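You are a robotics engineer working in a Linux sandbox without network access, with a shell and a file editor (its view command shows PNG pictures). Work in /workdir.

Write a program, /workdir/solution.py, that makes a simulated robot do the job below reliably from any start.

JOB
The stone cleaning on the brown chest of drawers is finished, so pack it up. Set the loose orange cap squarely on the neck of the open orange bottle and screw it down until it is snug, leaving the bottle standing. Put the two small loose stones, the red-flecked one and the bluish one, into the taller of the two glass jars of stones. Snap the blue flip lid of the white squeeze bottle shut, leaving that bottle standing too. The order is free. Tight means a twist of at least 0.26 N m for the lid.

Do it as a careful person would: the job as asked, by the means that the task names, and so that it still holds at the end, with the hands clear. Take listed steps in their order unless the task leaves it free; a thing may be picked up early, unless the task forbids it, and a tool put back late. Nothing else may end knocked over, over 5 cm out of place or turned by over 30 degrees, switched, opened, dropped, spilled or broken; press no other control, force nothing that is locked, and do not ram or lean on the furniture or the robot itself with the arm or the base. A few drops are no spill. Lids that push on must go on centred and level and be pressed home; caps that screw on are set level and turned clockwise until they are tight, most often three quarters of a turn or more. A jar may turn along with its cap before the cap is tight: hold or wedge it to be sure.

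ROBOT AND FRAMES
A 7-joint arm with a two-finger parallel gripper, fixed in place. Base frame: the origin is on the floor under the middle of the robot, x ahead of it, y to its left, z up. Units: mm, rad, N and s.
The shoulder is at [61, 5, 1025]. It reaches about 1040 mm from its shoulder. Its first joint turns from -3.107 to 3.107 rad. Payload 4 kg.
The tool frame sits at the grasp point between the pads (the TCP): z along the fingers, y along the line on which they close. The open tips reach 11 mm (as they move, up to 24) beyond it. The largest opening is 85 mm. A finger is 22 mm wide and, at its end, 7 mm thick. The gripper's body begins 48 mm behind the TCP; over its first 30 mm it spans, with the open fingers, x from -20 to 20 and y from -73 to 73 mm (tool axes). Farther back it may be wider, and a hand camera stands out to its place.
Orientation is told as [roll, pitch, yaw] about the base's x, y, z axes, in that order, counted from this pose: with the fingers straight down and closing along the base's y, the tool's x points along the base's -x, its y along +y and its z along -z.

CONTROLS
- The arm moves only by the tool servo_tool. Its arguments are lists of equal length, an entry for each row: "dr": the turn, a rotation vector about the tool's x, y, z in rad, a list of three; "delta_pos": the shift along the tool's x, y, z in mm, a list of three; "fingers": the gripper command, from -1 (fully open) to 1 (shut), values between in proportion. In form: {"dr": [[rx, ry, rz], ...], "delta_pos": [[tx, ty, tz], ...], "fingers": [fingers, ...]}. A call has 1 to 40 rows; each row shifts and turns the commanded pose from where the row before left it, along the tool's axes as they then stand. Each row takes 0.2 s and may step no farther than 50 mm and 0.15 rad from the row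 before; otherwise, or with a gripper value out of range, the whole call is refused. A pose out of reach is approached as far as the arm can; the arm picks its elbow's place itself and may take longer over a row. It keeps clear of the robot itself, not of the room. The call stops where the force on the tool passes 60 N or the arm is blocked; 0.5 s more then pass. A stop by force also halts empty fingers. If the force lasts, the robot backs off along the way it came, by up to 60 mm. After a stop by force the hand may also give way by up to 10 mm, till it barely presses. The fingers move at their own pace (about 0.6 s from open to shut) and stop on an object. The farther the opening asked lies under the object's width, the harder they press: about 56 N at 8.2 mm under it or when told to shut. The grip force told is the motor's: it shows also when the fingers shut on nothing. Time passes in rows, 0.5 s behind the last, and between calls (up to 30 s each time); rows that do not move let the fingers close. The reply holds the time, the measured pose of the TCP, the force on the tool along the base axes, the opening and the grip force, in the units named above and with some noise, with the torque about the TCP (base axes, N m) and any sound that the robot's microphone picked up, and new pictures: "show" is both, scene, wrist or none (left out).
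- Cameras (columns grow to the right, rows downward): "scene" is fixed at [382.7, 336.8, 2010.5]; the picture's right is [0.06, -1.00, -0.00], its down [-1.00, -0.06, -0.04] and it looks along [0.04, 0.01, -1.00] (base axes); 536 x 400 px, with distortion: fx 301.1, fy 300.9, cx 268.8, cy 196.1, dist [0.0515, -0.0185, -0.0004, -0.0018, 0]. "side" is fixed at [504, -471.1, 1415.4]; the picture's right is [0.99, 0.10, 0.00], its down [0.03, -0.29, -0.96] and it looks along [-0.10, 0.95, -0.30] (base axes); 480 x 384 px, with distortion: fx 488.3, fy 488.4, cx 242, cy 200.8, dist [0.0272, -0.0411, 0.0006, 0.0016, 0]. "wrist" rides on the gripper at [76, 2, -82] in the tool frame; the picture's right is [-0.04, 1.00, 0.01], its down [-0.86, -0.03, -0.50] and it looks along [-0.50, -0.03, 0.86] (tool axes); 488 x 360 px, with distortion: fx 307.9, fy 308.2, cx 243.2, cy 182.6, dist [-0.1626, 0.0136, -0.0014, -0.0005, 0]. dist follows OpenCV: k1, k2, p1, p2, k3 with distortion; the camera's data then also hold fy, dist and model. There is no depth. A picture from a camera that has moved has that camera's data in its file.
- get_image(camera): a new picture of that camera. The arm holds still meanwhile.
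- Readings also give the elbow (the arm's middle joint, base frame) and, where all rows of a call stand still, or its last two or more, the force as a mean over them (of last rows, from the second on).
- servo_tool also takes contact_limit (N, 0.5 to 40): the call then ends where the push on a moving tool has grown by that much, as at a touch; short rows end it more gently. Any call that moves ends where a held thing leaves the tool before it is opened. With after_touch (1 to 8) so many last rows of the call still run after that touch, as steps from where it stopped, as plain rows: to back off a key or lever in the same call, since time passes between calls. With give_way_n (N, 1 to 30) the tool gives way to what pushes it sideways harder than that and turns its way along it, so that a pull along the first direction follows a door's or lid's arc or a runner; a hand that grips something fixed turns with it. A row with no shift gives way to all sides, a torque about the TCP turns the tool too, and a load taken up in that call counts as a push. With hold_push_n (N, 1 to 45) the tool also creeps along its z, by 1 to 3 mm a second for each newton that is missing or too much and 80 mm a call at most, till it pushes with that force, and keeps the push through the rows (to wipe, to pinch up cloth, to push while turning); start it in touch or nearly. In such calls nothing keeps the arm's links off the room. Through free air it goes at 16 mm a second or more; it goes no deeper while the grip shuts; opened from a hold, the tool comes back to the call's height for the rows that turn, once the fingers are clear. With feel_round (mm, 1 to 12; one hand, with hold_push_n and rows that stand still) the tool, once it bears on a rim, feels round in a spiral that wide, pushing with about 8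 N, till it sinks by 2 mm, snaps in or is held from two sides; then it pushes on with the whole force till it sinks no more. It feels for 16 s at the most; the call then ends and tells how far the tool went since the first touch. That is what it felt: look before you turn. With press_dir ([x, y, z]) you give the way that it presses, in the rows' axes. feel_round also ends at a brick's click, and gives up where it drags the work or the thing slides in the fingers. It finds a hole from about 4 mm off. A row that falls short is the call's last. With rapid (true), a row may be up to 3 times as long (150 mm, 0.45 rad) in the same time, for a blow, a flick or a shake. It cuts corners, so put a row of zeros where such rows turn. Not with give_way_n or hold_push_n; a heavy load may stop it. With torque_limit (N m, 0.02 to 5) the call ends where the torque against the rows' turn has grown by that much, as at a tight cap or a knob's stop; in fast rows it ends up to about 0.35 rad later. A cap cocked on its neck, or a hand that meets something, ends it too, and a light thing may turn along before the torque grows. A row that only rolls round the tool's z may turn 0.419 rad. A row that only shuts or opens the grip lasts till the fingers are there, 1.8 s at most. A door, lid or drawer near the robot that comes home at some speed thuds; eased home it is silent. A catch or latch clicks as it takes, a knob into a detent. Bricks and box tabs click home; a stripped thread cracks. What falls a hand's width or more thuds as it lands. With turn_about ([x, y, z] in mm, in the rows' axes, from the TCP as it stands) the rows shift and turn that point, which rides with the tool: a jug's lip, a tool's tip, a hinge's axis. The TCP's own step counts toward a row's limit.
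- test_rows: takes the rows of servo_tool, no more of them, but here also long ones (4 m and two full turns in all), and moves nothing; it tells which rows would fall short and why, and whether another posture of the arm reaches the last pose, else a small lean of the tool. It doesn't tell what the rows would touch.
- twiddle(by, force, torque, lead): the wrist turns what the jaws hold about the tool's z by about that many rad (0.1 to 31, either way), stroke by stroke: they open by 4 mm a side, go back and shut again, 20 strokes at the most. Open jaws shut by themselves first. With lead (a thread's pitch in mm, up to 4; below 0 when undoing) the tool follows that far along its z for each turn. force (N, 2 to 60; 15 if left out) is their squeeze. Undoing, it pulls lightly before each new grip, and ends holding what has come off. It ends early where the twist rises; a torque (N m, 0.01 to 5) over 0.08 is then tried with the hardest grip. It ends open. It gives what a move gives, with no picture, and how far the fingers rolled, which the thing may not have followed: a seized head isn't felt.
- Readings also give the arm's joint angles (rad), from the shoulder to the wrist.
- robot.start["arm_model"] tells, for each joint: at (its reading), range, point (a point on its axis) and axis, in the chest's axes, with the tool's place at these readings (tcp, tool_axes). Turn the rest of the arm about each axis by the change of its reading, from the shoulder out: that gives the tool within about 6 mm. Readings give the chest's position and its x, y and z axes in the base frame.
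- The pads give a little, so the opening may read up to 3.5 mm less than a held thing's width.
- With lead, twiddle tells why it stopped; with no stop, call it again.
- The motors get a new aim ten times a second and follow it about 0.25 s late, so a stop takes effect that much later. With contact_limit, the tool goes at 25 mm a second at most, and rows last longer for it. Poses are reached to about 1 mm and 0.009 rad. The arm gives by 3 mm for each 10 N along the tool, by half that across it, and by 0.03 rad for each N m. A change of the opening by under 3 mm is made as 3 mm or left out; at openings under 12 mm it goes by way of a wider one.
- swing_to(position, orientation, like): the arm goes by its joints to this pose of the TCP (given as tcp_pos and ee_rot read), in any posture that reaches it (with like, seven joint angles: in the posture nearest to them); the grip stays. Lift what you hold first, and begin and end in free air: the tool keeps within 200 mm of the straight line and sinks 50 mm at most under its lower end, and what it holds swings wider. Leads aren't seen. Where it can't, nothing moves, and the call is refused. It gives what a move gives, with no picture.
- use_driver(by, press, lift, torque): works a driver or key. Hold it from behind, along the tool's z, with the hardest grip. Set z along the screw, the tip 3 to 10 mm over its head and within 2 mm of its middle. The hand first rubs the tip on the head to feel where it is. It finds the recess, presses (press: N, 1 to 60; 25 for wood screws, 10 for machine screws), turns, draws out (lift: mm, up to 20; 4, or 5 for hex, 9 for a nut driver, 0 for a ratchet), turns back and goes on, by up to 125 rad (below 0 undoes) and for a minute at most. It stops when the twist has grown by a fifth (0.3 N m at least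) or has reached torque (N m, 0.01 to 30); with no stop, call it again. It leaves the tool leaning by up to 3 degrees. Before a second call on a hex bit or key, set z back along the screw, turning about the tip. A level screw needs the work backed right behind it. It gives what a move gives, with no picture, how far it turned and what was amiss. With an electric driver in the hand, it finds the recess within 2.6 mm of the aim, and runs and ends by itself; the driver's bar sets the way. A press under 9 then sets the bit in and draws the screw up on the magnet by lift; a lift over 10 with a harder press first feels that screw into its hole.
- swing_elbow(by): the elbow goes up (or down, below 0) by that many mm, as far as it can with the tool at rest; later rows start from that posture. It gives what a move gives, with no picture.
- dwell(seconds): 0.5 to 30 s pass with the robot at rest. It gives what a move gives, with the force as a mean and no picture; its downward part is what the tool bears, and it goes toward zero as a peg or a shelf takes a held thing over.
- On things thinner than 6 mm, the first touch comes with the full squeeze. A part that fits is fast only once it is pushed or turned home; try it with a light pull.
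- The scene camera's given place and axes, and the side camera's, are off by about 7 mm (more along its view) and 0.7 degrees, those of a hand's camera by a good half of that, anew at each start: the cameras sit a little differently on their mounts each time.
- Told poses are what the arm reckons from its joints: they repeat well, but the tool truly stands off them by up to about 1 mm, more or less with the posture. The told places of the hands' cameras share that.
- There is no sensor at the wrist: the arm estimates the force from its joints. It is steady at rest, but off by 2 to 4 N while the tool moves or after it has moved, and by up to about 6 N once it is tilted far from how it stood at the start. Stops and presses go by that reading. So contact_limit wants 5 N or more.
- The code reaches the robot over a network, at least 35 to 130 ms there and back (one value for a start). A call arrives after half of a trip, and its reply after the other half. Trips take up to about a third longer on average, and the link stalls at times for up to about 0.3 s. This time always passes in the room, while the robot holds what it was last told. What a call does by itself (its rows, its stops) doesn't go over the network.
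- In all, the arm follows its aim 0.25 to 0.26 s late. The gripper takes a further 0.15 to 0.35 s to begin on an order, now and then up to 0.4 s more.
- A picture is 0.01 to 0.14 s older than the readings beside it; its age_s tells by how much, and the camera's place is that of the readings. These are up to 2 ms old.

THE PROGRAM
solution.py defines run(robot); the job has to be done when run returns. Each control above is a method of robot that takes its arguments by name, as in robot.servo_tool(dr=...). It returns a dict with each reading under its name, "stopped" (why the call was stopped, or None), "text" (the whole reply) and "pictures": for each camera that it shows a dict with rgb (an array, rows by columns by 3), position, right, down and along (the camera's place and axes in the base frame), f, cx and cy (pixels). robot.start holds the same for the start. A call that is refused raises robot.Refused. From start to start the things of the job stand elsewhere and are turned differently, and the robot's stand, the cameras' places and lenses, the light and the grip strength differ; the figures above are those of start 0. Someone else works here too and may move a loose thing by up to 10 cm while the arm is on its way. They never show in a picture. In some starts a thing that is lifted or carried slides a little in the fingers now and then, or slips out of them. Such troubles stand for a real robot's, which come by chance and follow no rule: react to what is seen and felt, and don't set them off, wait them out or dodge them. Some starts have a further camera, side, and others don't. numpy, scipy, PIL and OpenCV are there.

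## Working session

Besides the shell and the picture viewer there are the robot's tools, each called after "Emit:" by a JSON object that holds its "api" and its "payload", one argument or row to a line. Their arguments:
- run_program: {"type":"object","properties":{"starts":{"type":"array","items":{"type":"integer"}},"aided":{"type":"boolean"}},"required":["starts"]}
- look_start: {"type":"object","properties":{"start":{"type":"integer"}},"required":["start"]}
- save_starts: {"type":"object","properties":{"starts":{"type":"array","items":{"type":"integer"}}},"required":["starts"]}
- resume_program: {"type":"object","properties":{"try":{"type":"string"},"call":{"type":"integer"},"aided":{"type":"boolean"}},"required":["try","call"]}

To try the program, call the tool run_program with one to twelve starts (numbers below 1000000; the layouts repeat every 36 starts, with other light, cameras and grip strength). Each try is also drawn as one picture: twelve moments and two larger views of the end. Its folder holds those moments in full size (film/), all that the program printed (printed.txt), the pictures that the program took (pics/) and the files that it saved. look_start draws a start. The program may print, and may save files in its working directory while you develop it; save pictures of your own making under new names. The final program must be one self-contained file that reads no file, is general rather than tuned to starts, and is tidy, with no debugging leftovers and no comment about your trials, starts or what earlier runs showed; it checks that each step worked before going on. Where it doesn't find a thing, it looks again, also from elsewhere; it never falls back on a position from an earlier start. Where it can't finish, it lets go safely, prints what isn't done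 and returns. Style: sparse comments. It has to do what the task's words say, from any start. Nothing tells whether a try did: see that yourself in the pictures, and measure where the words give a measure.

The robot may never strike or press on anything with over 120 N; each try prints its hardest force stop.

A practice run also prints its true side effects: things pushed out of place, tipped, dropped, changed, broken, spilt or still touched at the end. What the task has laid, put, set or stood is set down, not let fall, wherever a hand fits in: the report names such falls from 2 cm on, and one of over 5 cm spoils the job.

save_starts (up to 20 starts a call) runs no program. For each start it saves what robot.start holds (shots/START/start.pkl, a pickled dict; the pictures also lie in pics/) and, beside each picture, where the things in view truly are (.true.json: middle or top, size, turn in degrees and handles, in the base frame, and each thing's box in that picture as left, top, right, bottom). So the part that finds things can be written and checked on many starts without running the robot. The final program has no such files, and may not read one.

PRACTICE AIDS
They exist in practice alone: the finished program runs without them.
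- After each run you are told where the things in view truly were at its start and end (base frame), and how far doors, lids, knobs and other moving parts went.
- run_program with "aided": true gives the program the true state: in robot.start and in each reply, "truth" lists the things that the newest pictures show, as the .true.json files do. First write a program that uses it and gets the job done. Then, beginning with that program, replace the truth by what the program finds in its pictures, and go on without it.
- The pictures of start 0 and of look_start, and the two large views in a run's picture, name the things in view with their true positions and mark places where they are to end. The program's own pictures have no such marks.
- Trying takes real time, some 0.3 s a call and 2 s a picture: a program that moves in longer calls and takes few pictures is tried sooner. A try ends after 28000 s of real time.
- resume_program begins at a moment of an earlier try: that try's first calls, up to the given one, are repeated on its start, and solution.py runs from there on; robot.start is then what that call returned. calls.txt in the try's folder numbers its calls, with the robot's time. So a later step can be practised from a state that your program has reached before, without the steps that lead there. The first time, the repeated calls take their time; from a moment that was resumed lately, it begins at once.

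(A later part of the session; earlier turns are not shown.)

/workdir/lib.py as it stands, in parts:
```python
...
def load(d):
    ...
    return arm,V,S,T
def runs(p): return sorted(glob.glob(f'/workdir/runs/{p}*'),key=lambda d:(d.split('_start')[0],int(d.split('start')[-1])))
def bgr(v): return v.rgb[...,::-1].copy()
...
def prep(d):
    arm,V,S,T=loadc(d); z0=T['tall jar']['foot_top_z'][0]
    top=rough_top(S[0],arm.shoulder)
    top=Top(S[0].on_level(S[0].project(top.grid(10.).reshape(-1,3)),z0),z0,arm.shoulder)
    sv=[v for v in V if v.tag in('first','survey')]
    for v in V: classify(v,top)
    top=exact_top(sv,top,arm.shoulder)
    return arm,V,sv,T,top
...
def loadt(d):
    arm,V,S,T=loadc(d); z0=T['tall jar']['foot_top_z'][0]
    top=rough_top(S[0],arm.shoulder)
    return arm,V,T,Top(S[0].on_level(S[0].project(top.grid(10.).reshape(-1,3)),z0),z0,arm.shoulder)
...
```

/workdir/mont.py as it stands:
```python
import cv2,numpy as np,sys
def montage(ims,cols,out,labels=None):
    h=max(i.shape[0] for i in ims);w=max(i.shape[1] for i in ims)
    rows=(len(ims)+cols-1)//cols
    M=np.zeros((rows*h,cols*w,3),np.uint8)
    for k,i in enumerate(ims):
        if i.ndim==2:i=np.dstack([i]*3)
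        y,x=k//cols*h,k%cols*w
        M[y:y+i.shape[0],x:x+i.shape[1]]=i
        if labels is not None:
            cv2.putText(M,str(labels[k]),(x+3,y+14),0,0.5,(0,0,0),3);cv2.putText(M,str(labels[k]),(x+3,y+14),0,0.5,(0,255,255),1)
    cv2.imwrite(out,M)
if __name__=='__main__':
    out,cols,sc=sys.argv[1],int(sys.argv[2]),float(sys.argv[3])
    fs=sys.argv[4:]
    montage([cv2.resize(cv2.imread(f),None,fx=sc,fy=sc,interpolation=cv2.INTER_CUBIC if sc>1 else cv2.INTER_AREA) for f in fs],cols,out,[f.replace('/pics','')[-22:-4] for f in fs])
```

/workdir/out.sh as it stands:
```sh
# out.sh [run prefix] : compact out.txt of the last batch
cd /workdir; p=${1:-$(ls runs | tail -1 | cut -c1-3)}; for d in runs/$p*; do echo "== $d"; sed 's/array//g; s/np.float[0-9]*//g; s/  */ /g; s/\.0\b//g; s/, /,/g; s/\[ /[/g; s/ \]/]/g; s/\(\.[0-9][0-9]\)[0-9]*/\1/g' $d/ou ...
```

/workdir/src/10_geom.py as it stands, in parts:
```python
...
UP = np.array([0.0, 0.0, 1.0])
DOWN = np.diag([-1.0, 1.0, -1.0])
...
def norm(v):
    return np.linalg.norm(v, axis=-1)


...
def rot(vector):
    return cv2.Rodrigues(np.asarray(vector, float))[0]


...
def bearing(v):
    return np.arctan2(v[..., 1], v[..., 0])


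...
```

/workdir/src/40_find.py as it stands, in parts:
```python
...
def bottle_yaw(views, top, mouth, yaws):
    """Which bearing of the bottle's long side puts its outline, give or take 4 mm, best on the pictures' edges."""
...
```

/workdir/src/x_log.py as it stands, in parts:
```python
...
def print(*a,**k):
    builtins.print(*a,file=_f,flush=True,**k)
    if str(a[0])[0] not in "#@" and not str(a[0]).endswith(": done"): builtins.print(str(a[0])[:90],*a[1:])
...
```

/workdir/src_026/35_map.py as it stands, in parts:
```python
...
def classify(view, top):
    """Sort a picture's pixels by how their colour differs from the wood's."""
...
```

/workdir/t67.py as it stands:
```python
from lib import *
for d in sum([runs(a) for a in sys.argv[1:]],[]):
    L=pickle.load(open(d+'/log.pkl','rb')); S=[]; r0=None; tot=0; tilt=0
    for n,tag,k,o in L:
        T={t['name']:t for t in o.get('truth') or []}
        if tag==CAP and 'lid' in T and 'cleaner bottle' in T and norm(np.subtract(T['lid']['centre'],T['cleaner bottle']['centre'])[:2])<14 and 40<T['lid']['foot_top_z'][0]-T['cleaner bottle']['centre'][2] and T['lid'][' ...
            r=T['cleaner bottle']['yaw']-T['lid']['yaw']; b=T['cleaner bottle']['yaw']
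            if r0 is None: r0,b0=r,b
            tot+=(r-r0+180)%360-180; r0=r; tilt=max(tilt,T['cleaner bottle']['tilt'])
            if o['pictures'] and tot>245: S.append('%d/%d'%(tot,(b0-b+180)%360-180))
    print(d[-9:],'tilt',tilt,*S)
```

Emit:
{"api": "run_program", "payload": {
  "starts": [112,122,42,78,50408,148],
  "aided": true
}}

```text
start 112: the program ran to its end; ended at 879 s after 624 calls; force stops 0; side effects: none; picture: runs/033_start112/film.png
truly, at the start (base frame, mm): cleaner bottle middle [387.0, 639.0, 995.0], turned 158.0 degrees; jasper stone middle [421.0, 458.0, 873.0], turned 108.0 degrees; tall jar middle [534.0, 467.0, 988.0], turned -167.0 degrees; sodalite stone middle [507.0, 573.0, 873.0], turned -5.0 degrees; cream cleanser flip lid middle [454.0, 56.0, 1096.0], turned to 145.3 degrees (shut 0.0, open 150.0); cream cleanser middle [457.0, 99.0, 974.0], turned 176.0 degrees; field stone middle [514.0, 287.0, 971.0], turned 82.0 degrees; baseball glove middle [505.0, -98.0, 947.0], turned 176.0 degrees; field stone middle [512.0, 287.0, 941.0], turned -145.0 degrees; short jar middle [511.0, 288.0, 953.0], turned -166.0 degrees; model car middle [628.0, 87.0, 874.0], turned 176.0 degrees; field stone middle [509.0, 289.0, 911.0], turned 34.0 degrees; field stone middle [511.0, 290.0, 881.0], turned -140.0 degrees; lid middle [397.0, 293.0, 875.0], turned 173.0 degrees; mounted sketch middle [703.0, 328.0, 1032.0], turned -93.0 degrees; field stone middle [535.0, 469.0, 1031.0], turned -45.0 degrees
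truly, at the end (base frame, mm): cleaner bottle middle [391.0, 640.0, 995.0], turned 151.0 degrees; jasper stone middle [421.0, 458.0, 873.0], turned 108.0 degrees; tall jar middle [534.0, 467.0, 988.0], turned -167.0 degrees; sodalite stone middle [507.0, 573.0, 873.0], turned -5.0 degrees; cream cleanser flip lid middle [454.0, 56.0, 1096.0], turned to 145.3 degrees (shut 0.0, open 150.0); lid middle [391.0, 640.0, 1119.0], turned 53.0 degrees; field stone middle [535.0, 469.0, 1031.0], turned -45.0 degrees; field stone middle [532.0, 463.0, 1001.0], turned -9.0 degrees; field stone middle [536.0, 467.0, 971.0], turned -96.0 degrees; wooden urn middle [479.0, 782.0, 965.0], turned -173.0 degrees; field stone middle [528.0, 465.0, 941.0], turned -158.0 degrees; sock rabbit middle [627.0, 720.0, 993.0], turned -121.0 degrees; field stone middle [533.0, 465.0, 911.0], turned -171.0 degrees; field stone middle [535.0, 466.0, 881.0], turned 56.0 degrees; field stone middle [514.0, 287.0, 971.0], turned 82.0 degrees
truly, parts that move: cream cleanser flip lid turns from 0 (shut) to 150 (open) degrees: 145.3 at the start, 145.3 to 145.3 on the way, 145.3 at the end; corner chest top drawer slides from 0 (shut) to 322 (open) mm: 0 at the start, 0 to 0 on the way, 0 at the end
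red-flecked stone: NOT done
bluish stone: NOT done
flip lid: NOT done

start 122: the program ran to its end; ended at 285 s after 176 calls; force stops 0; side effects: none; picture: runs/033_start122/film.png
truly, at the start (base frame, mm): cleaner bottle middle [562.0, 262.0, 858.0], turned -111.0 degrees; jasper stone middle [375.0, 260.0, 752.0], turned 127.0 degrees; tall jar middle [479.0, 423.0, 852.0], turned -88.0 degrees; sodalite stone middle [413.0, 306.0, 752.0], turned 121.0 degrees; cream cleanser flip lid middle [863.0, 330.0, 957.0], turned to 132.9 degrees (shut 0.0, open 150.0)
truly, at the end (base frame, mm): cleaner bottle middle [559.0, 260.0, 858.0], turned -111.0 degrees; jasper stone middle [375.0, 260.0, 752.0], turned 127.0 degrees; tall jar middle [479.0, 423.0, 852.0], turned -88.0 degrees; sodalite stone middle [413.0, 306.0, 752.0], turned 121.0 degrees; cream cleanser flip lid middle [863.0, 330.0, 957.0], turned to 132.9 degrees (shut 0.0, open 150.0); lid middle [559.0, 260.0, 966.0], turned -67.0 degrees; field stone middle [477.0, 424.0, 890.0], turned 34.0 degrees; field stone middle [677.0, 351.0, 837.0], turned 105.0 degrees; field stone middle [481.0, 421.0, 863.0], turned 69.0 degrees; field stone middle [675.0, 350.0, 811.0], turned -122.0 degrees; short jar middle [675.0, 351.0, 821.0], turned -144.0 degrees; field stone middle [478.0, 426.0, 837.0], turned -18.0 degrees; field stone middle [479.0, 418.0, 811.0], turned -80.0 degrees; field stone middle [673.0, 351.0, 785.0], turned 56.0 degrees; field stone middle [480.0, 422.0, 785.0], turned -92.0 degrees; field stone middle [674.0, 353.0, 759.0], turned -117.0 degrees
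truly, parts that move: cream cleanser flip lid turns from 0 (shut) to 150 (open) degrees: 132.9 at the start, 132.9 to 132.9 on the way, 132.9 at the end; corner chest top drawer slides from 0 (shut) to 280 (open) mm: 0 at the start, 0 to 0 on the way, 0 at the end
red-flecked stone: NOT done
bluish stone: NOT done
flip lid: NOT done

start 42: the program ran to its end; ended at 294 s after 184 calls; force stops 0; side effects: none; picture: runs/033_start42/film.png
truly, at the start (base frame, mm): cleaner bottle middle [498.0, 279.0, 881.0], turned -125.0 degrees; jasper stone middle [370.0, 329.0, 773.0], turned 179.0 degrees; tall jar middle [401.0, 460.0, 875.0], turned -96.0 degrees; sodalite stone middle [258.0, 414.0, 773.0], turned 125.0 degrees; cream cleanser flip lid middle [802.0, 388.0, 995.0], turned to 102.6 degrees (shut 0.0, open 150.0); field stone middle [399.0, 461.0, 913.0], turned 26.0 degrees; wooden urn middle [198.0, 340.0, 860.0], turned -134.0 degrees; field stone middle [403.0, 457.0, 887.0], turned 61.0 degrees; sock rabbit middle [252.0, 500.0, 895.0], turned -42.0 degrees; field stone middle [401.0, 463.0, 860.0], turned -26.0 degrees; field stone middle [401.0, 455.0, 833.0], turned -87.0 degrees; field stone middle [402.0, 459.0, 807.0], turned -100.0 degrees
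truly, at the end (base frame, mm): cleaner bottle middle [494.0, 280.0, 881.0], turned -129.0 degrees; jasper stone middle [370.0, 329.0, 773.0], turned 179.0 degrees; tall jar middle [401.0, 460.0, 875.0], turned -96.0 degrees; sodalite stone middle [258.0, 414.0, 773.0], turned 125.0 degrees; cream cleanser flip lid middle [802.0, 388.0, 995.0], turned to 102.6 degrees (shut 0.0, open 150.0); lid middle [494.0, 280.0, 991.0], turned -124.0 degrees; field stone middle [399.0, 461.0, 913.0], turned 26.0 degrees; field stone middle [403.0, 457.0, 887.0], turned 61.0 degrees; field stone middle [606.0, 416.0, 860.0], turned 151.0 degrees; field stone middle [606.0, 415.0, 833.0], turned -76.0 degrees; field stone middle [401.0, 463.0, 860.0], turned -26.0 degrees; short jar middle [604.0, 415.0, 844.0], turned -98.0 degrees; field stone middle [401.0, 455.0, 833.0], turned -87.0 degrees; field stone middle [603.0, 414.0, 807.0], turned 102.0 degrees; field stone middle [402.0, 459.0, 807.0], turned -100.0 degrees; mounted sketch middle [554.0, 563.0, 917.0], turned 0.0 degrees
truly, parts that move: cream cleanser flip lid turns from 0 (shut) to 150 (open) degrees: 102.6 at the start, 102.6 to 102.6 on the way, 102.6 at the end; piano key c eight slides from 0 (shut) to 10 (open) mm: -0 at the start, -0 to -0 on the way, -0 at the end; piano key a sharp seven slides from 0 (shut) to 10 (open) mm: -0 at the start, -0 to -0 on the way, -0 at the end; piano key b seven slides from 0 (shut) to 10 (open) mm: -0 at the start, -0 to -0 on the way, -0 at the end; corner chest top drawer slides from 0 (shut) to 286 (open) mm: 0 at the start, 0 to 0 on the way, 0 at the end
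red-flecked stone: NOT done
bluish stone: NOT done
flip lid: NOT done

start 78: the program ran to its end; ended at 292 s after 179 calls; force stops 0; side effects: none; picture: runs/033_start78/film.png
truly, at the start (base frame, mm): cleaner bottle middle [498.0, 279.0, 881.0], turned -125.0 degrees; jasper stone middle [370.0, 329.0, 773.0], turned 179.0 degrees; tall jar middle [401.0, 460.0, 875.0], turned -96.0 degrees; sodalite stone middle [258.0, 414.0, 773.0], turned 125.0 degrees; cream cleanser flip lid middle [802.0, 388.0, 995.0], turned to 102.6 degrees (shut 0.0, open 150.0); field stone middle [399.0, 461.0, 913.0], turned 26.0 degrees; field stone middle [403.0, 457.0, 887.0], turned 61.0 degrees; field stone middle [401.0, 463.0, 860.0], turned -26.0 degrees; field stone middle [401.0, 455.0, 833.0], turned -87.0 degrees; wooden urn middle [198.0, 340.0, 860.0], turned -134.0 degrees; field stone middle [606.0, 416.0, 860.0], turned 151.0 degrees; field stone middle [402.0, 459.0, 807.0], turned -100.0 degrees; sock rabbit middle [252.0, 500.0, 895.0], turned -42.0 degrees; field stone middle [606.0, 415.0, 833.0], turned -76.0 degrees; short jar middle [604.0, 415.0, 844.0], turned -98.0 degrees; field stone middle [402.0, 461.0, 780.0], turned 127.0 degrees
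truly, at the end (base frame, mm): cleaner bottle middle [494.0, 278.0, 881.0], turned -127.0 degrees; jasper stone middle [370.0, 329.0, 773.0], turned 179.0 degrees; tall jar middle [401.0, 460.0, 875.0], turned -96.0 degrees; sodalite stone middle [258.0, 414.0, 773.0], turned 125.0 degrees; cream cleanser flip lid middle [802.0, 388.0, 995.0], turned to 102.6 degrees (shut 0.0, open 150.0); lid middle [494.0, 278.0, 991.0], turned -122.0 degrees; field stone middle [399.0, 461.0, 913.0], turned 26.0 degrees; field stone middle [403.0, 457.0, 887.0], turned 61.0 degrees; field stone middle [606.0, 416.0, 860.0], turned 151.0 degrees; field stone middle [606.0, 415.0, 833.0], turned -76.0 degrees; field stone middle [401.0, 463.0, 860.0], turned -26.0 degrees; short jar middle [604.0, 415.0, 844.0], turned -98.0 degrees; field stone middle [401.0, 455.0, 833.0], turned -87.0 degrees; field stone middle [603.0, 414.0, 807.0], turned 102.0 degrees; field stone middle [402.0, 459.0, 807.0], turned -100.0 degrees; field stone middle [603.0, 416.0, 780.0], turned -71.0 degrees
truly, parts that move: cream cleanser flip lid turns from 0 (shut) to 150 (open) degrees: 102.6 at the start, 102.6 to 102.6 on the way, 102.6 at the end; corner chest top drawer slides from 0 (shut) to 286 (open) mm: 0 at the start, 0 to 0 on the way, 0 at the end
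red-flecked stone: NOT done
bluish stone: NOT done
flip lid: NOT done

start 50408: the program ran to its end; ended at 435 s after 288 calls; force stops 0; side effects: none; picture: runs/033_start50408/film.png
truly, at the start (base frame, mm): cleaner bottle middle [550.0, 304.0, 875.0], turned 158.0 degrees; jasper stone middle [352.0, 359.0, 766.0], turned -14.0 degrees; tall jar middle [482.0, 440.0, 868.0], turned -92.0 degrees; sodalite stone middle [467.0, 262.0, 766.0], turned 84.0 degrees; cream cleanser flip lid middle [874.0, 363.0, 976.0], turned to 104.6 degrees (shut 0.0, open 150.0); wooden urn middle [247.0, 378.0, 844.0], turned -112.0 degrees; field stone middle [480.0, 441.0, 907.0], turned 30.0 degrees; sock rabbit middle [282.0, 526.0, 878.0], turned 21.0 degrees; field stone middle [485.0, 437.0, 880.0], turned 66.0 degrees; field stone middle [482.0, 442.0, 853.0], turned -21.0 degrees
truly, at the end (base frame, mm): cleaner bottle middle [548.0, 303.0, 875.0], turned 152.0 degrees; jasper stone middle [352.0, 359.0, 766.0], turned -14.0 degrees; tall jar middle [482.0, 440.0, 868.0], turned -92.0 degrees; sodalite stone middle [467.0, 262.0, 766.0], turned 84.0 degrees; cream cleanser flip lid middle [874.0, 363.0, 976.0], turned to 104.6 degrees (shut 0.0, open 150.0); lid middle [548.0, 303.0, 985.0], turned 148.0 degrees; field stone middle [480.0, 441.0, 907.0], turned 30.0 degrees; field stone middle [485.0, 437.0, 880.0], turned 66.0 degrees; field stone middle [482.0, 442.0, 853.0], turned -21.0 degrees; field stone middle [482.0, 434.0, 827.0], turned -83.0 degrees; field stone middle [670.0, 453.0, 854.0], turned 153.0 degrees; field stone middle [669.0, 451.0, 827.0], turned -74.0 degrees; short jar middle [668.0, 451.0, 837.0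], turned -95.0 degrees; field stone middle [483.0, 439.0, 800.0], turned -95.0 degrees; field stone middle [667.0, 450.0, 800.0], turned 105.0 degrees; field stone middle [483.0, 440.0, 773.0], turned 131.0 degrees
truly, parts that move: cream cleanser flip lid turns from 0 (shut) to 150 (open) degrees: 104.6 at the start, 104.6 to 104.6 on the way, 104.6 at the end; piano key c eight slides from 0 (shut) to 10 (open) mm: -0 at the start, -0 to -0 on the way, -0 at the end; corner chest top drawer slides from 0 (shut) to 287 (open) mm: 0 at the start, 0 to 0 on the way, 0 at the end
red-flecked stone: NOT done
bluish stone: NOT done
flip lid: NOT done

start 148: the program ran to its end; ended at 607 s after 391 calls; force stops 0; side effects: none; picture: runs/033_start148/film.png
truly, at the start (base frame, mm): cleaner bottle middle [387.0, 639.0, 995.0], turned 158.0 degrees; jasper stone middle [421.0, 458.0, 873.0], turned 108.0 degrees; tall jar middle [534.0, 467.0, 988.0], turned -167.0 degrees; sodalite stone middle [507.0, 573.0, 873.0], turned -5.0 degrees; cream cleanser flip lid middle [454.0, 56.0, 1096.0], turned to 145.3 degrees (shut 0.0, open 150.0); cream cleanser middle [457.0, 99.0, 974.0], turned 176.0 degrees; field stone middle [514.0, 287.0, 971.0], turned 82.0 degrees; baseball glove middle [505.0, -98.0, 947.0], turned 176.0 degrees; field stone middle [512.0, 287.0, 941.0], turned -145.0 degrees; short jar middle [511.0, 288.0, 953.0], turned -166.0 degrees; model car middle [628.0, 87.0, 874.0], turned 176.0 degrees; field stone middle [509.0, 289.0, 911.0], turned 34.0 degrees; field stone middle [511.0, 290.0, 881.0], turned -140.0 degrees; lid middle [397.0, 293.0, 875.0], turned 173.0 degrees; mounted sketch middle [703.0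, 328.0, 1032.0], turned -93.0 degrees; field stone middle [535.0, 469.0, 1031.0], turned -45.0 degrees
truly, at the end (base frame, mm): cleaner bottle middle [389.0, 642.0, 995.0], turned 154.0 degrees; jasper stone middle [421.0, 458.0, 873.0], turned 108.0 degrees; tall jar middle [534.0, 467.0, 988.0], turned -167.0 degrees; sodalite stone middle [507.0, 573.0, 873.0], turned -5.0 degrees; cream cleanser flip lid middle [454.0, 56.0, 1096.0], turned to 145.3 degrees (shut 0.0, open 150.0); lid middle [389.0, 642.0, 1119.0], turned 53.0 degrees; field stone middle [535.0, 469.0, 1031.0], turned -45.0 degrees; field stone middle [532.0, 463.0, 1001.0], turned -9.0 degrees; field stone middle [536.0, 467.0, 971.0], turned -96.0 degrees; wooden urn middle [479.0, 782.0, 965.0], turned -173.0 degrees; field stone middle [528.0, 465.0, 941.0], turned -158.0 degrees; sock rabbit middle [627.0, 720.0, 993.0], turned -121.0 degrees; field stone middle [533.0, 465.0, 911.0], turned -171.0 degrees; field stone middle [535.0, 466.0, 881.0], turned 56.0 degrees; field stone middle [514.0, 287.0, 971.0], turned 82.0 degrees
truly, parts that move: cream cleanser flip lid turns from 0 (shut) to 150 (open) degrees: 145.3 at the start, 145.3 to 145.3 on the way, 145.3 at the end; corner chest top drawer slides from 0 (shut) to 322 (open) mm: 0 at the start, 0 to 0 on the way, 0 at the end
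red-flecked stone: NOT done
bluish stone: NOT done
flip lid: NOT done
```

```bash
cd /workdir; sh out.sh 033 | grep -E "==|first|seat|lags|@ z|@ err|mouth close|@ bottle|plan" ; python3 t67.py 033; cat > t76.py <<'E'
from lib import *
for d in runs(sys.argv[1]):
    L=pickle.load(open(d+'/log.pkl','rb'))
    Z=[];S=[]
    for i,(n,t,k,o) in enumerate(L):
        if t=='orange cap' and k.get('contact_limit')==6 and o['grip_width']>30: Z.append(np.r_[o['tcp_pos'],L[i-1][3]['tcp_pos']]); ax=Rotation.from_euler("xyz", o["ee_rot"]).as_matrix() @ DOWN
        elif Z and o.get('grip_width',0)>48: S.append(np.array(Z)); Z=[]
    for Z in S[:1]:
        R=rot(UP*bearing(ax[:,0]))
        print(d[14:],' '.join('(%.1f,%.1f)'%tuple(((z[:3]-Z[-1,:3])@R)[:2]) for z in Z[1:-1]),'hover of last (%.1f,%.1f)'%tuple(((Z[-1,3:]-Z[-1,:3])@R)[:2]))
E
python3 t76.py 033
```

```text
== runs/033_start112
@ z 0.25 [541. 219.] {red: 1,blu: 2,ora: 1,fli: 30,tal: 0}
@ err orange b [0.01 -0.09]
@ err orange c [-0.03 -0.33]
# plan 60.27 0.55 23.79
@ err orange c [-0.02 -0.34]
# mouth close 40 [0.11 0.12] 0.80
# first 0
# seat 1 0 16.49
@ bottle [387,639,995] 158 0 cap [387,639,1122] -29 0
# lags 0 0 0 1 0 1 2 2 3 5 5 5 5 6 7 9 -23 -11 -11 -23 -5 -23 -14 0 -23 -2 -23 -17 -23 15 -23 -10 6 4.94
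@ bottle [391,640,995] 151 0 cap [391,640,1119] 53 0
== runs/033_start122
@ z 1 [470. 190.] {red: 1,blu: 1,ora: 0,fli: 36,tal: 1}
@ err orange b [-0.64 -0.17]
@ err orange c [-0.93 -0.2]
# plan 55.01 -0.15 11.75
@ err orange c [-0.7 -0.21]
# mouth close 20 [0.66 0.33] 0.91
# first 0
# seat 0 0 15.83
@ bottle [562,262,858] -111 0 cap [562,262,969] -157 0
# lags 0 -1 0 0 0 -1 -1 2 2 2 1 -2 0 -5 -1 -1 7 -23 -13 -23 -13 -23 -13 -2 4.70
@ bottle [559,260,858] -111 0 cap [559,260,966] -67 0
== runs/033_start148
@ z -0.25 [492. 220.] {red: 0,blu: 3,ora: 0,fli: 38,tal: 0}
@ err orange b [-0.39 0.55]
@ err orange c [-0.05 0.16]
# plan 59.79 0.55 22.88
@ err orange c [-0.32 -0.02]
# mouth close 40 [0.12 0.2] 0.77
# first 1.98
# seat 0 1.98 20.48
@ bottle [387,639,995] 158 0 cap [387,639,1122] -32 0
# lags 0 0 0 0 0 0 0 0 0 0 0 0 -1 -1 -1 3 11 -23 -11 -23 -13 -23 -13 5 4.58
@ bottle [389,642,995] 154 0 cap [389,642,1119] 53 0
== runs/033_start42
@ z 0 [478. 195.] {red: 0,blu: 1,ora: 0,fli: 25,tal: 0}
@ err orange b [-0.52 -0.35]
@ err orange c [-0.31 -0.67]
# plan 55.95 0 17.52
@ err orange c [-0.31 -0.56]
# mouth close 20 [0.2 0.18] 0.80
# first 5.03
# seat 0 5.03 21.63
@ bottle [497,279,881] -125 0 cap [497,279,994] 151 0
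# lags 0 0 0 0 0 -1 -2 -1 0 -1 1 0 -2 -2 -2 2 -23 -10 -1 -23 -11 -23 -13 0 4.76
@ bottle [494,280,881] -129 0 cap [494,280,991] -124 0
== runs/033_start50408
@ z 0.5 [482. 194.] {red: 1,blu: 1,ora: 0,fli: 21,tal: 2}
@ err orange b [-0.46 -0.19]
@ err orange c [-1.05 -1.21]
# plan 55.07 0 32.85
@ err orange c [-0.86 -0.86]
# mouth close 20 [0.37 0.04] 0.87
# first 0
# seat 4 0 16.02
@ bottle [550,304,875] 158 0 cap [550,304,988] 64 0
# lags 0 -3 -3 -3 0 1 1 3 2 0 -2 -1 2 1 3 2 0 -23 -11 -23 -7 -23 -8 -23 -10 -23 -15 -23 -9 -23 -11 -2 4.80
@ bottle [548,303,875] 152 0 cap [548,303,985] 148 0
== runs/033_start78
@ z 0.75 [482. 195.] {red: 1,blu: 0,ora: 1,fli: 27,tal: 0}
@ err orange b [-1.08 0.21]
@ err orange c [-0.44 0.27]
# plan 55.49 0 17.86
@ err orange c [-0.48 0.27]
# mouth close 20 [0.67 0.64] 0.87
# first 1.06
# seat 0 1.06 17.96
@ bottle [497,279,881] -124 0 cap [497,279,994] 150 0
# lags 0 -1 0 1 1 1 0 -1 0 -1 1 -2 -3 -3 -1 -1 5 -23 -11 -23 -14 -23 -13 -1 4.72
@ bottle [494,278,881] -127 0 cap [494,278,991] -122 0
3_start42 tilt 1 254/3 257/17 258/-22 270/-13 270/10 270/-21 270/1 270/-20 270/3 270/4
3_start78 tilt 1 258/0 270/5 270/22 270/-22 269/1 270/-23 270/-1 270/-20 269/3 269/3
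_start112 tilt 2 255/10 257/25 257/-22 271/-7 271/21 271/-7 270/21 270/-4 271/25 271/54 270/-8 271/21 271/-11 270/17 271/-3 271/23 270/-22 271/6 271/7
_start122 tilt 2 256/2 266/9 270/23 270/-23 270/-1 270/-22 270/0 270/-22 270/0 270/0
_start148 tilt 1 248/0 262/4 271/12 271/29 272/-23 271/9 271/-23 271/5 271/-24 271/4 272/4
tart50408 tilt 1 256/1 271/3 271/20 270/-19 271/2 270/-19 270/5 270/-19 271/5 270/-20 270/4 270/-19 270/4 270/-20 271/3 271/-19 270/5 270/6
033_start42  hover of last (-0.3,-0.1)
033_start78  hover of last (0.2,0.1)
033_start112 (1.6,0.3) hover of last (0.0,0.9)
033_start122  hover of last (0.4,0.2)
033_start148  hover of last (-0.5,-0.0)
033_start50408 (1.0,0.3) (0.4,-0.1) (1.8,-0.6) (0.7,0.8) hover of last (0.2,0.1)
```

```bash
cd /workdir; cat t67.py; cat replay.py; cat > t77.py <<'E'
from lib import *
d='/workdir/runs/'+sys.argv[1]
arm,V,T,top=loadt(d)
W=[v for v in V if v.tag=='orange cap' and v.T['lid']['centre'][2]>top.z*1.28 and norm(np.subtract(v.T['lid']['centre'],v.T['cleaner bottle']['centre'])[:2])<2]
ims=[]
for v in W[-20:]:
    classify(v,top); b=v.T['cleaner bottle']; y=np.radians(b['yaw']); m=np.array([*b['centre'][:2],b['foot_top_z'][1]-15])
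    e=bottle_yaw([v],top,m,y+np.arange(-.9,.9,.02))
    im=bgr(v); cv2.putText(im,'%d err %d'%(V[1].T['cleaner bottle']['yaw']-b['yaw'],np.degrees(y-e)),(110,100),0,.6,(0,255,0),2); ims.append(im[80:330,100:380])
cv2.imwrite('v.png',np.vstack([np.hstack(ims[i:i+5]) for i in range(0,20,5)]))
E
python3 t77.py 033_start112
```

```text
from lib import *
for d in sum([runs(a) for a in sys.argv[1:]],[]):
    L=pickle.load(open(d+'/log.pkl','rb')); S=[]; r0=None; tot=0; tilt=0
    for n,tag,k,o in L:
        T={t['name']:t for t in o.get('truth') or []}
        if tag==CAP and 'lid' in T and 'cleaner bottle' in T and norm(np.subtract(T['lid']['centre'],T['cleaner bottle']['centre'])[:2])<14 and 40<T['lid']['foot_top_z'][0]-T['cleaner bottle']['centre'][2] and T['lid']['foot_top_z'][0]<T['cleaner bottle']['foot_top_z'][1]-5:
            r=T['cleaner bottle']['yaw']-T['lid']['yaw']; b=T['cleaner bottle']['yaw']
            if r0 is None: r0,b0=r,b
            tot+=(r-r0+180)%360-180; r0=r; tilt=max(tilt,T['cleaner bottle']['tilt'])
            if o['pictures'] and tot>245: S.append('%d/%d'%(tot,(b0-b+180)%360-180))
    print(d[-9:],'tilt',tilt,*S)
"""replay.py: Replay(d) is a fake robot that returns the logged replies in order."""
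from lib import *
import lib,re
class End(BaseException): pass
class Replay:
    class Refused(Exception): pass
    def __init__(s,d,stop=10**6):
        s.L=[l for l in pickle.load(open(d+'/log.pkl','rb'))[:stop] if l[0]!='get_image']; s.start=s.L[0][3]; s.i=0
    def __getattr__(s,n):
        def f(**k):
            if s.i+1>=len(s.L): raise End
            if s.L[s.i+1][0]!=n:
                if n=='swing_to': raise s.Refused
                print('MISMATCH',s.i,n); raise End
            s.i+=1; return s.L[s.i][3]
        return f
lib.TAG=['']
for n in set(re.findall(r'dev_\w+',open('/workdir/src/60_job.py').read())): setattr(lib,n,lambda *a:None)
def replay(d,stop=10**6):
    j=Job(Replay(d,stop))
    try: j.work()
    except End: pass
    return j
```

View /workdir/v.png

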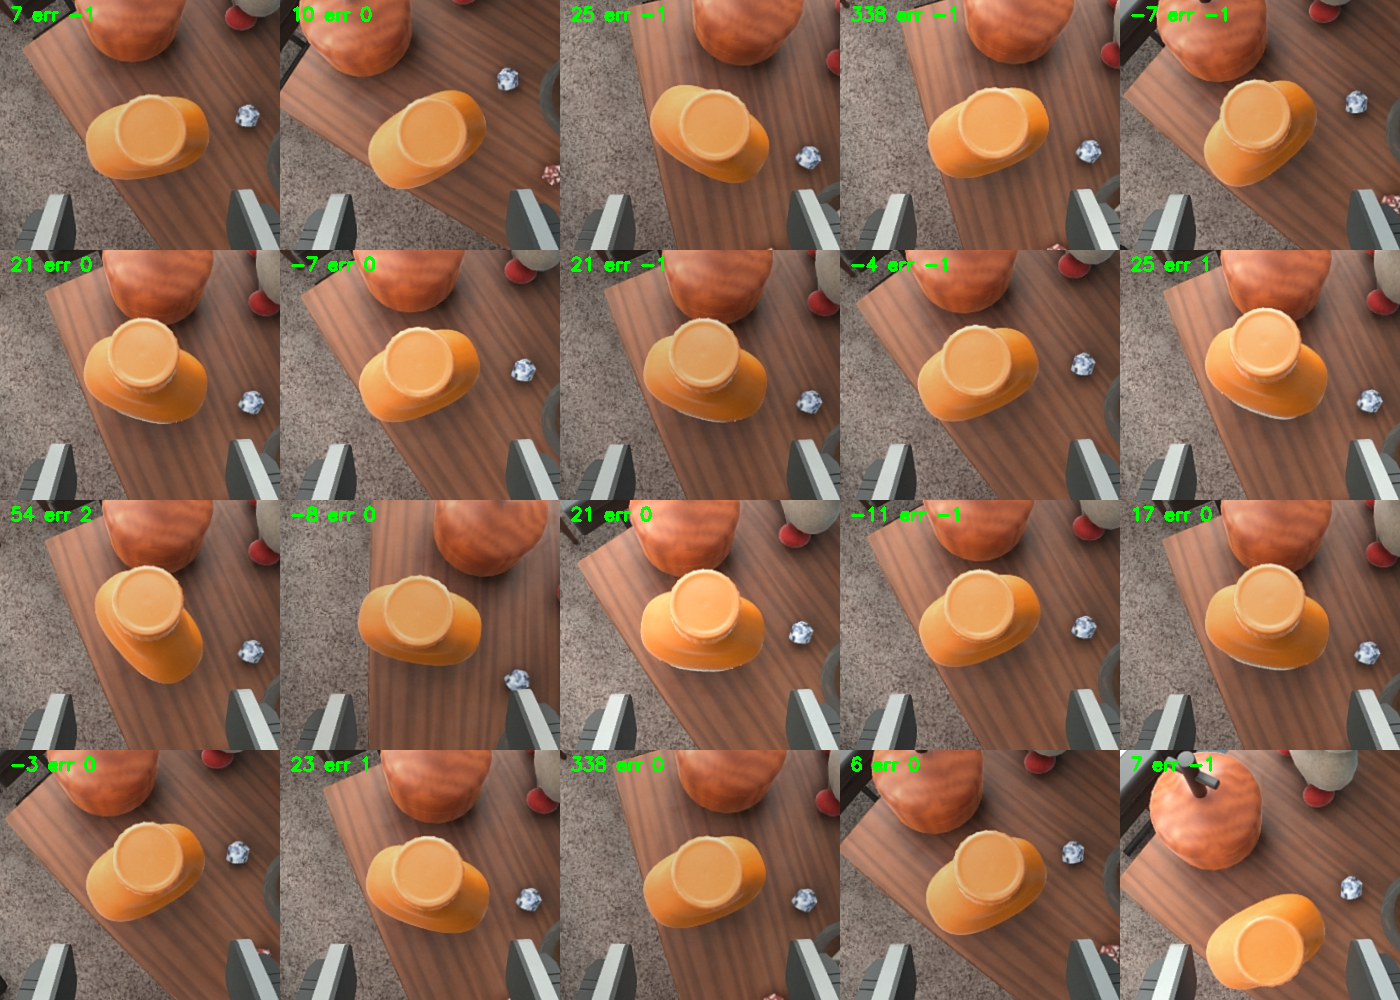

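```bash
cd /workdir && sh out.sh 033_start112 | grep "# tw"; cat > t78.py <<'E'
from lib import *
L=pickle.load(open('runs/'+sys.argv[1]+'/log.pkl','rb')); T={}
a,b=map(int,sys.argv[2:4])
for i,(n,t,k,o) in enumerate(L[:b]):
    for x in o.get('truth') or []: T[x['name']]=x
    if i>=a and 'tcp_pos' in o:
        ax=Rotation.from_euler("xyz", o["ee_rot"]).as_matrix() @ DOWN
        print(i,len(k.get('dr',[])),'cap in hand',((np.array(T['lid']['centre'])-o['tcp_pos'])@ax).round(),'z %.0f yaw %.2f pitch %.2f'%(o['tcp_pos'][2],bearing(ax[:,0]),np.arcsin(ax[2,0])),np.round(o['ft_force']).astype(int),round(o['grip_width']),'PIC'*bool(o['pictures']),(o['stopped'] or '')[:40],'SHORT'*('out of reach' in o['text']))
E
python3 t78.py 033_start112 255 335 | sed 's/  */ /g'
```

```text
# tw 32:-96 29:-251 30:102 2:-221 = 0.35 crept -4.8 lag 0
# tw 32:-323 32:-431 29:-197 2:-325 = 0.23 crept -1.3 lag 0
# tw 30:-314 30:-420 30:220 2:-91 = 0.65 crept -1.8 lag 0
# tw 32:-343 31:-171 30:-22 4:-231 = 0.14 crept -1.7 lag 0
# tw 32:-265 31:-372 31:-133 3:-301 = 0.23 crept -1.4 lag 0
# tw 30:-457 30:-70 29:-263 4:-332 = -0.18 crept -3.3 lag 0
# tw 32:-237 30:-480 28:-153 3:-332 = 0.32 crept -1 lag 0
# tw 33:-454 32:-603 30:-354 3:-193 = 0.25 crept -2.7 lag 0
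# tw 29:-364 30:-260 29:142 3:-313 = 0.41 crept -2.5 lag 0
255 5 cap in hand [-12. 3. 22.] z 1144 yaw 0.50 pitch 0.56 [1 0 1] 57 
256 2 cap in hand [-12. -0. 23.] z 1145 yaw 0.50 pitch 0.56 [ 2 -2 3] 42 
257 1 cap in hand [-12. -0. 23.] z 1145 yaw 0.50 pitch 0.55 [ 2 -2 -1] 42 
258 1 cap in hand [-13. 3. 24.] z 1146 yaw 0.50 pitch 0.56 [ 1 -2 1] 57 
259 1 cap in hand [-10. 3. 20.] z 1142 yaw 0.50 pitch 0.56 [ 0 -1 1] 57 
260 9 cap in hand [-10. -2. 20.] z 1141 yaw 1.70 pitch 0.55 [0 0 1] 57 
261 2 cap in hand [-10. 0. 20.] z 1142 yaw 1.70 pitch 0.54 [-2 -2 4] 42 
262 2 cap in hand [-10. -0. 20.] z 1141 yaw 1.70 pitch 0.55 [-2 -2 8] 42 
263 1 cap in hand [-10. -1. 20.] z 1141 yaw 1.70 pitch 0.55 [-4 -1 9] 42 
264 3 cap in hand [-10. 0. 20.] z 1141 yaw 1.41 pitch 0.56 [0 1 6] 42 
265 1 cap in hand [-10. -1. 20.] z 1141 yaw 1.41 pitch 0.55 [1 0 0] 42 
266 7 cap in hand [-8. 4. 22.] z 1142 yaw 1.30 pitch 0.55 [-1 -1 0] 58 
267 2 cap in hand [ -8. 4. 102.] z 1210 yaw 1.30 pitch 0.55 [-1 0 0] 58 
268 1 cap in hand [ -8. 4. 103.] z 1211 yaw 1.30 pitch 0.55 [-1 -1 1] 58 PIC 
269 4 cap in hand [-8. 4. 22.] z 1142 yaw 1.30 pitch 0.55 [-1 1 2] 58 
270 2 cap in hand [-9. 0. 23.] z 1143 yaw 1.30 pitch 0.55 [-1 -2 3] 42 
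271 1 cap in hand [-8. 0. 23.] z 1143 yaw 1.30 pitch 0.55 [ 1 -1 -1] 42 
272 1 cap in hand [-9. 3. 24.] z 1144 yaw 1.30 pitch 0.55 [-1 -1 1] 58 
273 1 cap in hand [-7. 3. 21.] z 1140 yaw 1.30 pitch 0.55 [-1 -1 0] 58 
274 6 cap in hand [-4. 3. 23.] z 1141 yaw 0.52 pitch 0.56 [ 0 -1 0] 58 
275 2 cap in hand [-4. -0. 25.] z 1142 yaw 0.51 pitch 0.56 [ 0 -1 2] 42 
276 2 cap in hand [-3. 0. 24.] z 1145 yaw 0.51 pitch 0.55 [ -1 0 -11] 42 
277 12 cap in hand [-4. 0. 25.] z 1150 yaw 1.34 pitch 0.55 [-2 0 -8] 42 
278 5 cap in hand [-4. -0. 24.] z 1142 yaw 1.34 pitch 0.55 [ 0 -1 -7] 42 
279 1 cap in hand [-3. 0. 24.] z 1142 yaw 1.34 pitch 0.54 [-2 -1 -9] 42 
280 7 cap in hand [-7. 4. 23.] z 1143 yaw 1.24 pitch 0.55 [1 0 0] 57 
281 2 cap in hand [ -7. 3. 104.] z 1212 yaw 1.24 pitch 0.55 [-1 0 1] 57 
282 1 cap in hand [ -8. 4. 104.] z 1211 yaw 1.24 pitch 0.55 [-1 -1 0] 57 PIC 
283 4 cap in hand [-8. 4. 23.] z 1142 yaw 1.24 pitch 0.55 [-4 -1 1] 57 
284 2 cap in hand [-7. -0. 24.] z 1144 yaw 1.24 pitch 0.55 [ 0 -2 6] 42 
285 2 cap in hand [-7. 1. 25.] z 1144 yaw 1.24 pitch 0.55 [ 1 -2 9] 42 
286 2 cap in hand [-7. 0. 25.] z 1144 yaw 1.24 pitch 0.55 [ 3 -2 11] 42 
287 2 cap in hand [-7. 0. 25.] z 1144 yaw 1.24 pitch 0.56 [ 3 -3 15] 42 
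288 2 cap in hand [-7. -1. 25.] z 1144 yaw 1.23 pitch 0.56 [ 2 -3 19] 42 
289 2 cap in hand [-7. -1. 25.] z 1144 yaw 1.23 pitch 0.56 [ 2 -4 23] 42 
290 2 cap in hand [-7. 0. 25.] z 1144 yaw 1.23 pitch 0.57 [ 2 -3 26] 42 
291 2 cap in hand [-8. -0. 24.] z 1143 yaw 1.23 pitch 0.57 [ 2 -4 30] 42 
292 1 cap in hand [-8. -0. 24.] z 1143 yaw 1.23 pitch 0.58 [ 2 -3 32] 42 
293 1 cap in hand [-8. -0. 24.] z 1143 yaw 1.23 pitch 0.58 [ 1 -4 31] 42 
294 1 cap in hand [-8. -0. 24.] z 1143 yaw 1.23 pitch 0.58 [-1 -5 31] 42 
295 1 cap in hand [-8. 0. 24.] z 1143 yaw 1.23 pitch 0.58 [-1 -4 30] 42 
296 1 cap in hand [-7. 0. 24.] z 1143 yaw 1.23 pitch 0.58 [-1 -4 30] 42 
297 1 cap in hand [-7. -0. 24.] z 1143 yaw 1.23 pitch 0.59 [-2 -2 29] 42 
298 1 cap in hand [-7. -0. 24.] z 1143 yaw 1.23 pitch 0.58 [-4 -3 29] 42 
299 1 cap in hand [-7. -0. 24.] z 1143 yaw 1.23 pitch 0.59 [-3 0 30] 42 
300 3 cap in hand [-7. -0. 23.] z 1142 yaw 0.94 pitch 0.59 [-1 0 31] 42 
301 1 cap in hand [-7. -0. 23.] z 1142 yaw 0.94 pitch 0.59 [-1 0 31] 42 
302 1 cap in hand [-7. -0. 23.] z 1142 yaw 0.94 pitch 0.59 [-3 -1 31] 42 
303 1 cap in hand [-7. -0. 23.] z 1142 yaw 0.82 pitch 0.60 [-2 0 2] 42 stopped in row 1: the arm was blocked; t 
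304 1 cap in hand [-7. -0. 24.] z 1143 yaw 0.72 pitch 0.62 [0 2 2] 42 
305 1 cap in hand [-8. -1. 24.] z 1143 yaw 0.72 pitch 0.62 [0 2 1] 42 
306 7 cap in hand [-4. -6. 26.] z 1142 yaw 0.62 pitch 0.60 [-2 -2 0] 58 
307 3 cap in hand [ -4. -6. 107.] z 1209 yaw 0.62 pitch 0.60 [ 0 -2 0] 58 
308 1 cap in hand [ -4. -6. 107.] z 1209 yaw 0.62 pitch 0.60 [ 0 -2 1] 58 PIC 
309 5 cap in hand [-4. -7. 26.] z 1143 yaw 0.62 pitch 0.60 [-1 0 0] 58 
310 2 cap in hand [-4. 0. 29.] z 1145 yaw 0.62 pitch 0.61 [-2 2 3] 42 
311 1 cap in hand [-5. 0. 28.] z 1145 yaw 0.62 pitch 0.61 [-1 2 1] 42 
312 1 cap in hand [-6. -6. 29.] z 1146 yaw 0.62 pitch 0.61 [-1 0 0] 57 
313 1 cap in hand [-2. -6. 23.] z 1140 yaw 0.64 pitch 0.55 [-1 0 0] 57 
314 8 cap in hand [-0. 1. 25.] z 1141 yaw 1.70 pitch 0.55 [-1 -2 -1] 57 
315 2 cap in hand [ 0. -0. 25.] z 1140 yaw 1.70 pitch 0.55 [ 0 -1 1] 42 
316 2 cap in hand [ 1. 0. 25.] z 1140 yaw 1.70 pitch 0.56 [ 0 -3 6] 42 
317 2 cap in hand [ 1. 1. 25.] z 1140 yaw 1.70 pitch 0.56 [ 0 0 11] 42 
318 2 cap in hand [ 0. 0. 25.] z 1140 yaw 1.70 pitch 0.56 [-1 -1 14] 42 
319 2 cap in hand [ 1. 0. 25.] z 1140 yaw 1.70 pitch 0.56 [-1 -1 18] 42 
320 2 cap in hand [ 1. -0. 25.] z 1140 yaw 1.70 pitch 0.56 [ 0 -2 23] 42 
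321 2 cap in hand [ 0. 0. 25.] z 1140 yaw 1.69 pitch 0.57 [ 0 -2 26] 42 
322 2 cap in hand [ 0. 1. 25.] z 1140 yaw 1.70 pitch 0.57 [ 0 -3 30] 42 
323 2 cap in hand [ 0. 0. 25.] z 1139 yaw 1.70 pitch 0.58 [ 0 -4 33] 42 
324 1 cap in hand [ 0. 0. 25.] z 1139 yaw 1.70 pitch 0.58 [ 0 -3 32] 42 
325 1 cap in hand [ 0. 0. 25.] z 1139 yaw 1.70 pitch 0.58 [-2 -5 32] 42 
326 1 cap in hand [ 0. 0. 25.] z 1139 yaw 1.69 pitch 0.58 [-2 -4 32] 42 
327 3 cap in hand [ 1. -0. 24.] z 1139 yaw 1.40 pitch 0.59 [-8 -5 29] 42 
328 1 cap in hand [ 0. -0. 24.] z 1139 yaw 1.40 pitch 0.60 [-4 0 30] 42 
329 1 cap in hand [ 0. -0. 24.] z 1138 yaw 1.29 pitch 0.63 [-2 -4 2] 42 stopped in row 1: the arm was blocked; t 
330 1 cap in hand [-0. -0. 25.] z 1139 yaw 1.19 pitch 0.64 [-2 2 1] 42 
331 1 cap in hand [-1. -0. 24.] z 1139 yaw 1.19 pitch 0.64 [-2 2 2] 42 
332 7 cap in hand [ 3. -2. 28.] z 1139 yaw 1.09 pitch 0.63 [0 1 0] 57 
333 3 cap in hand [ 4. -1. 107.] z 1204 yaw 1.09 pitch 0.63 [-1 0 0] 57 
334 1 cap in hand [ 3. -1. 107.] z 1204 yaw 1.09 pitch 0.63 [-1 0 0] 57 PIC 
```

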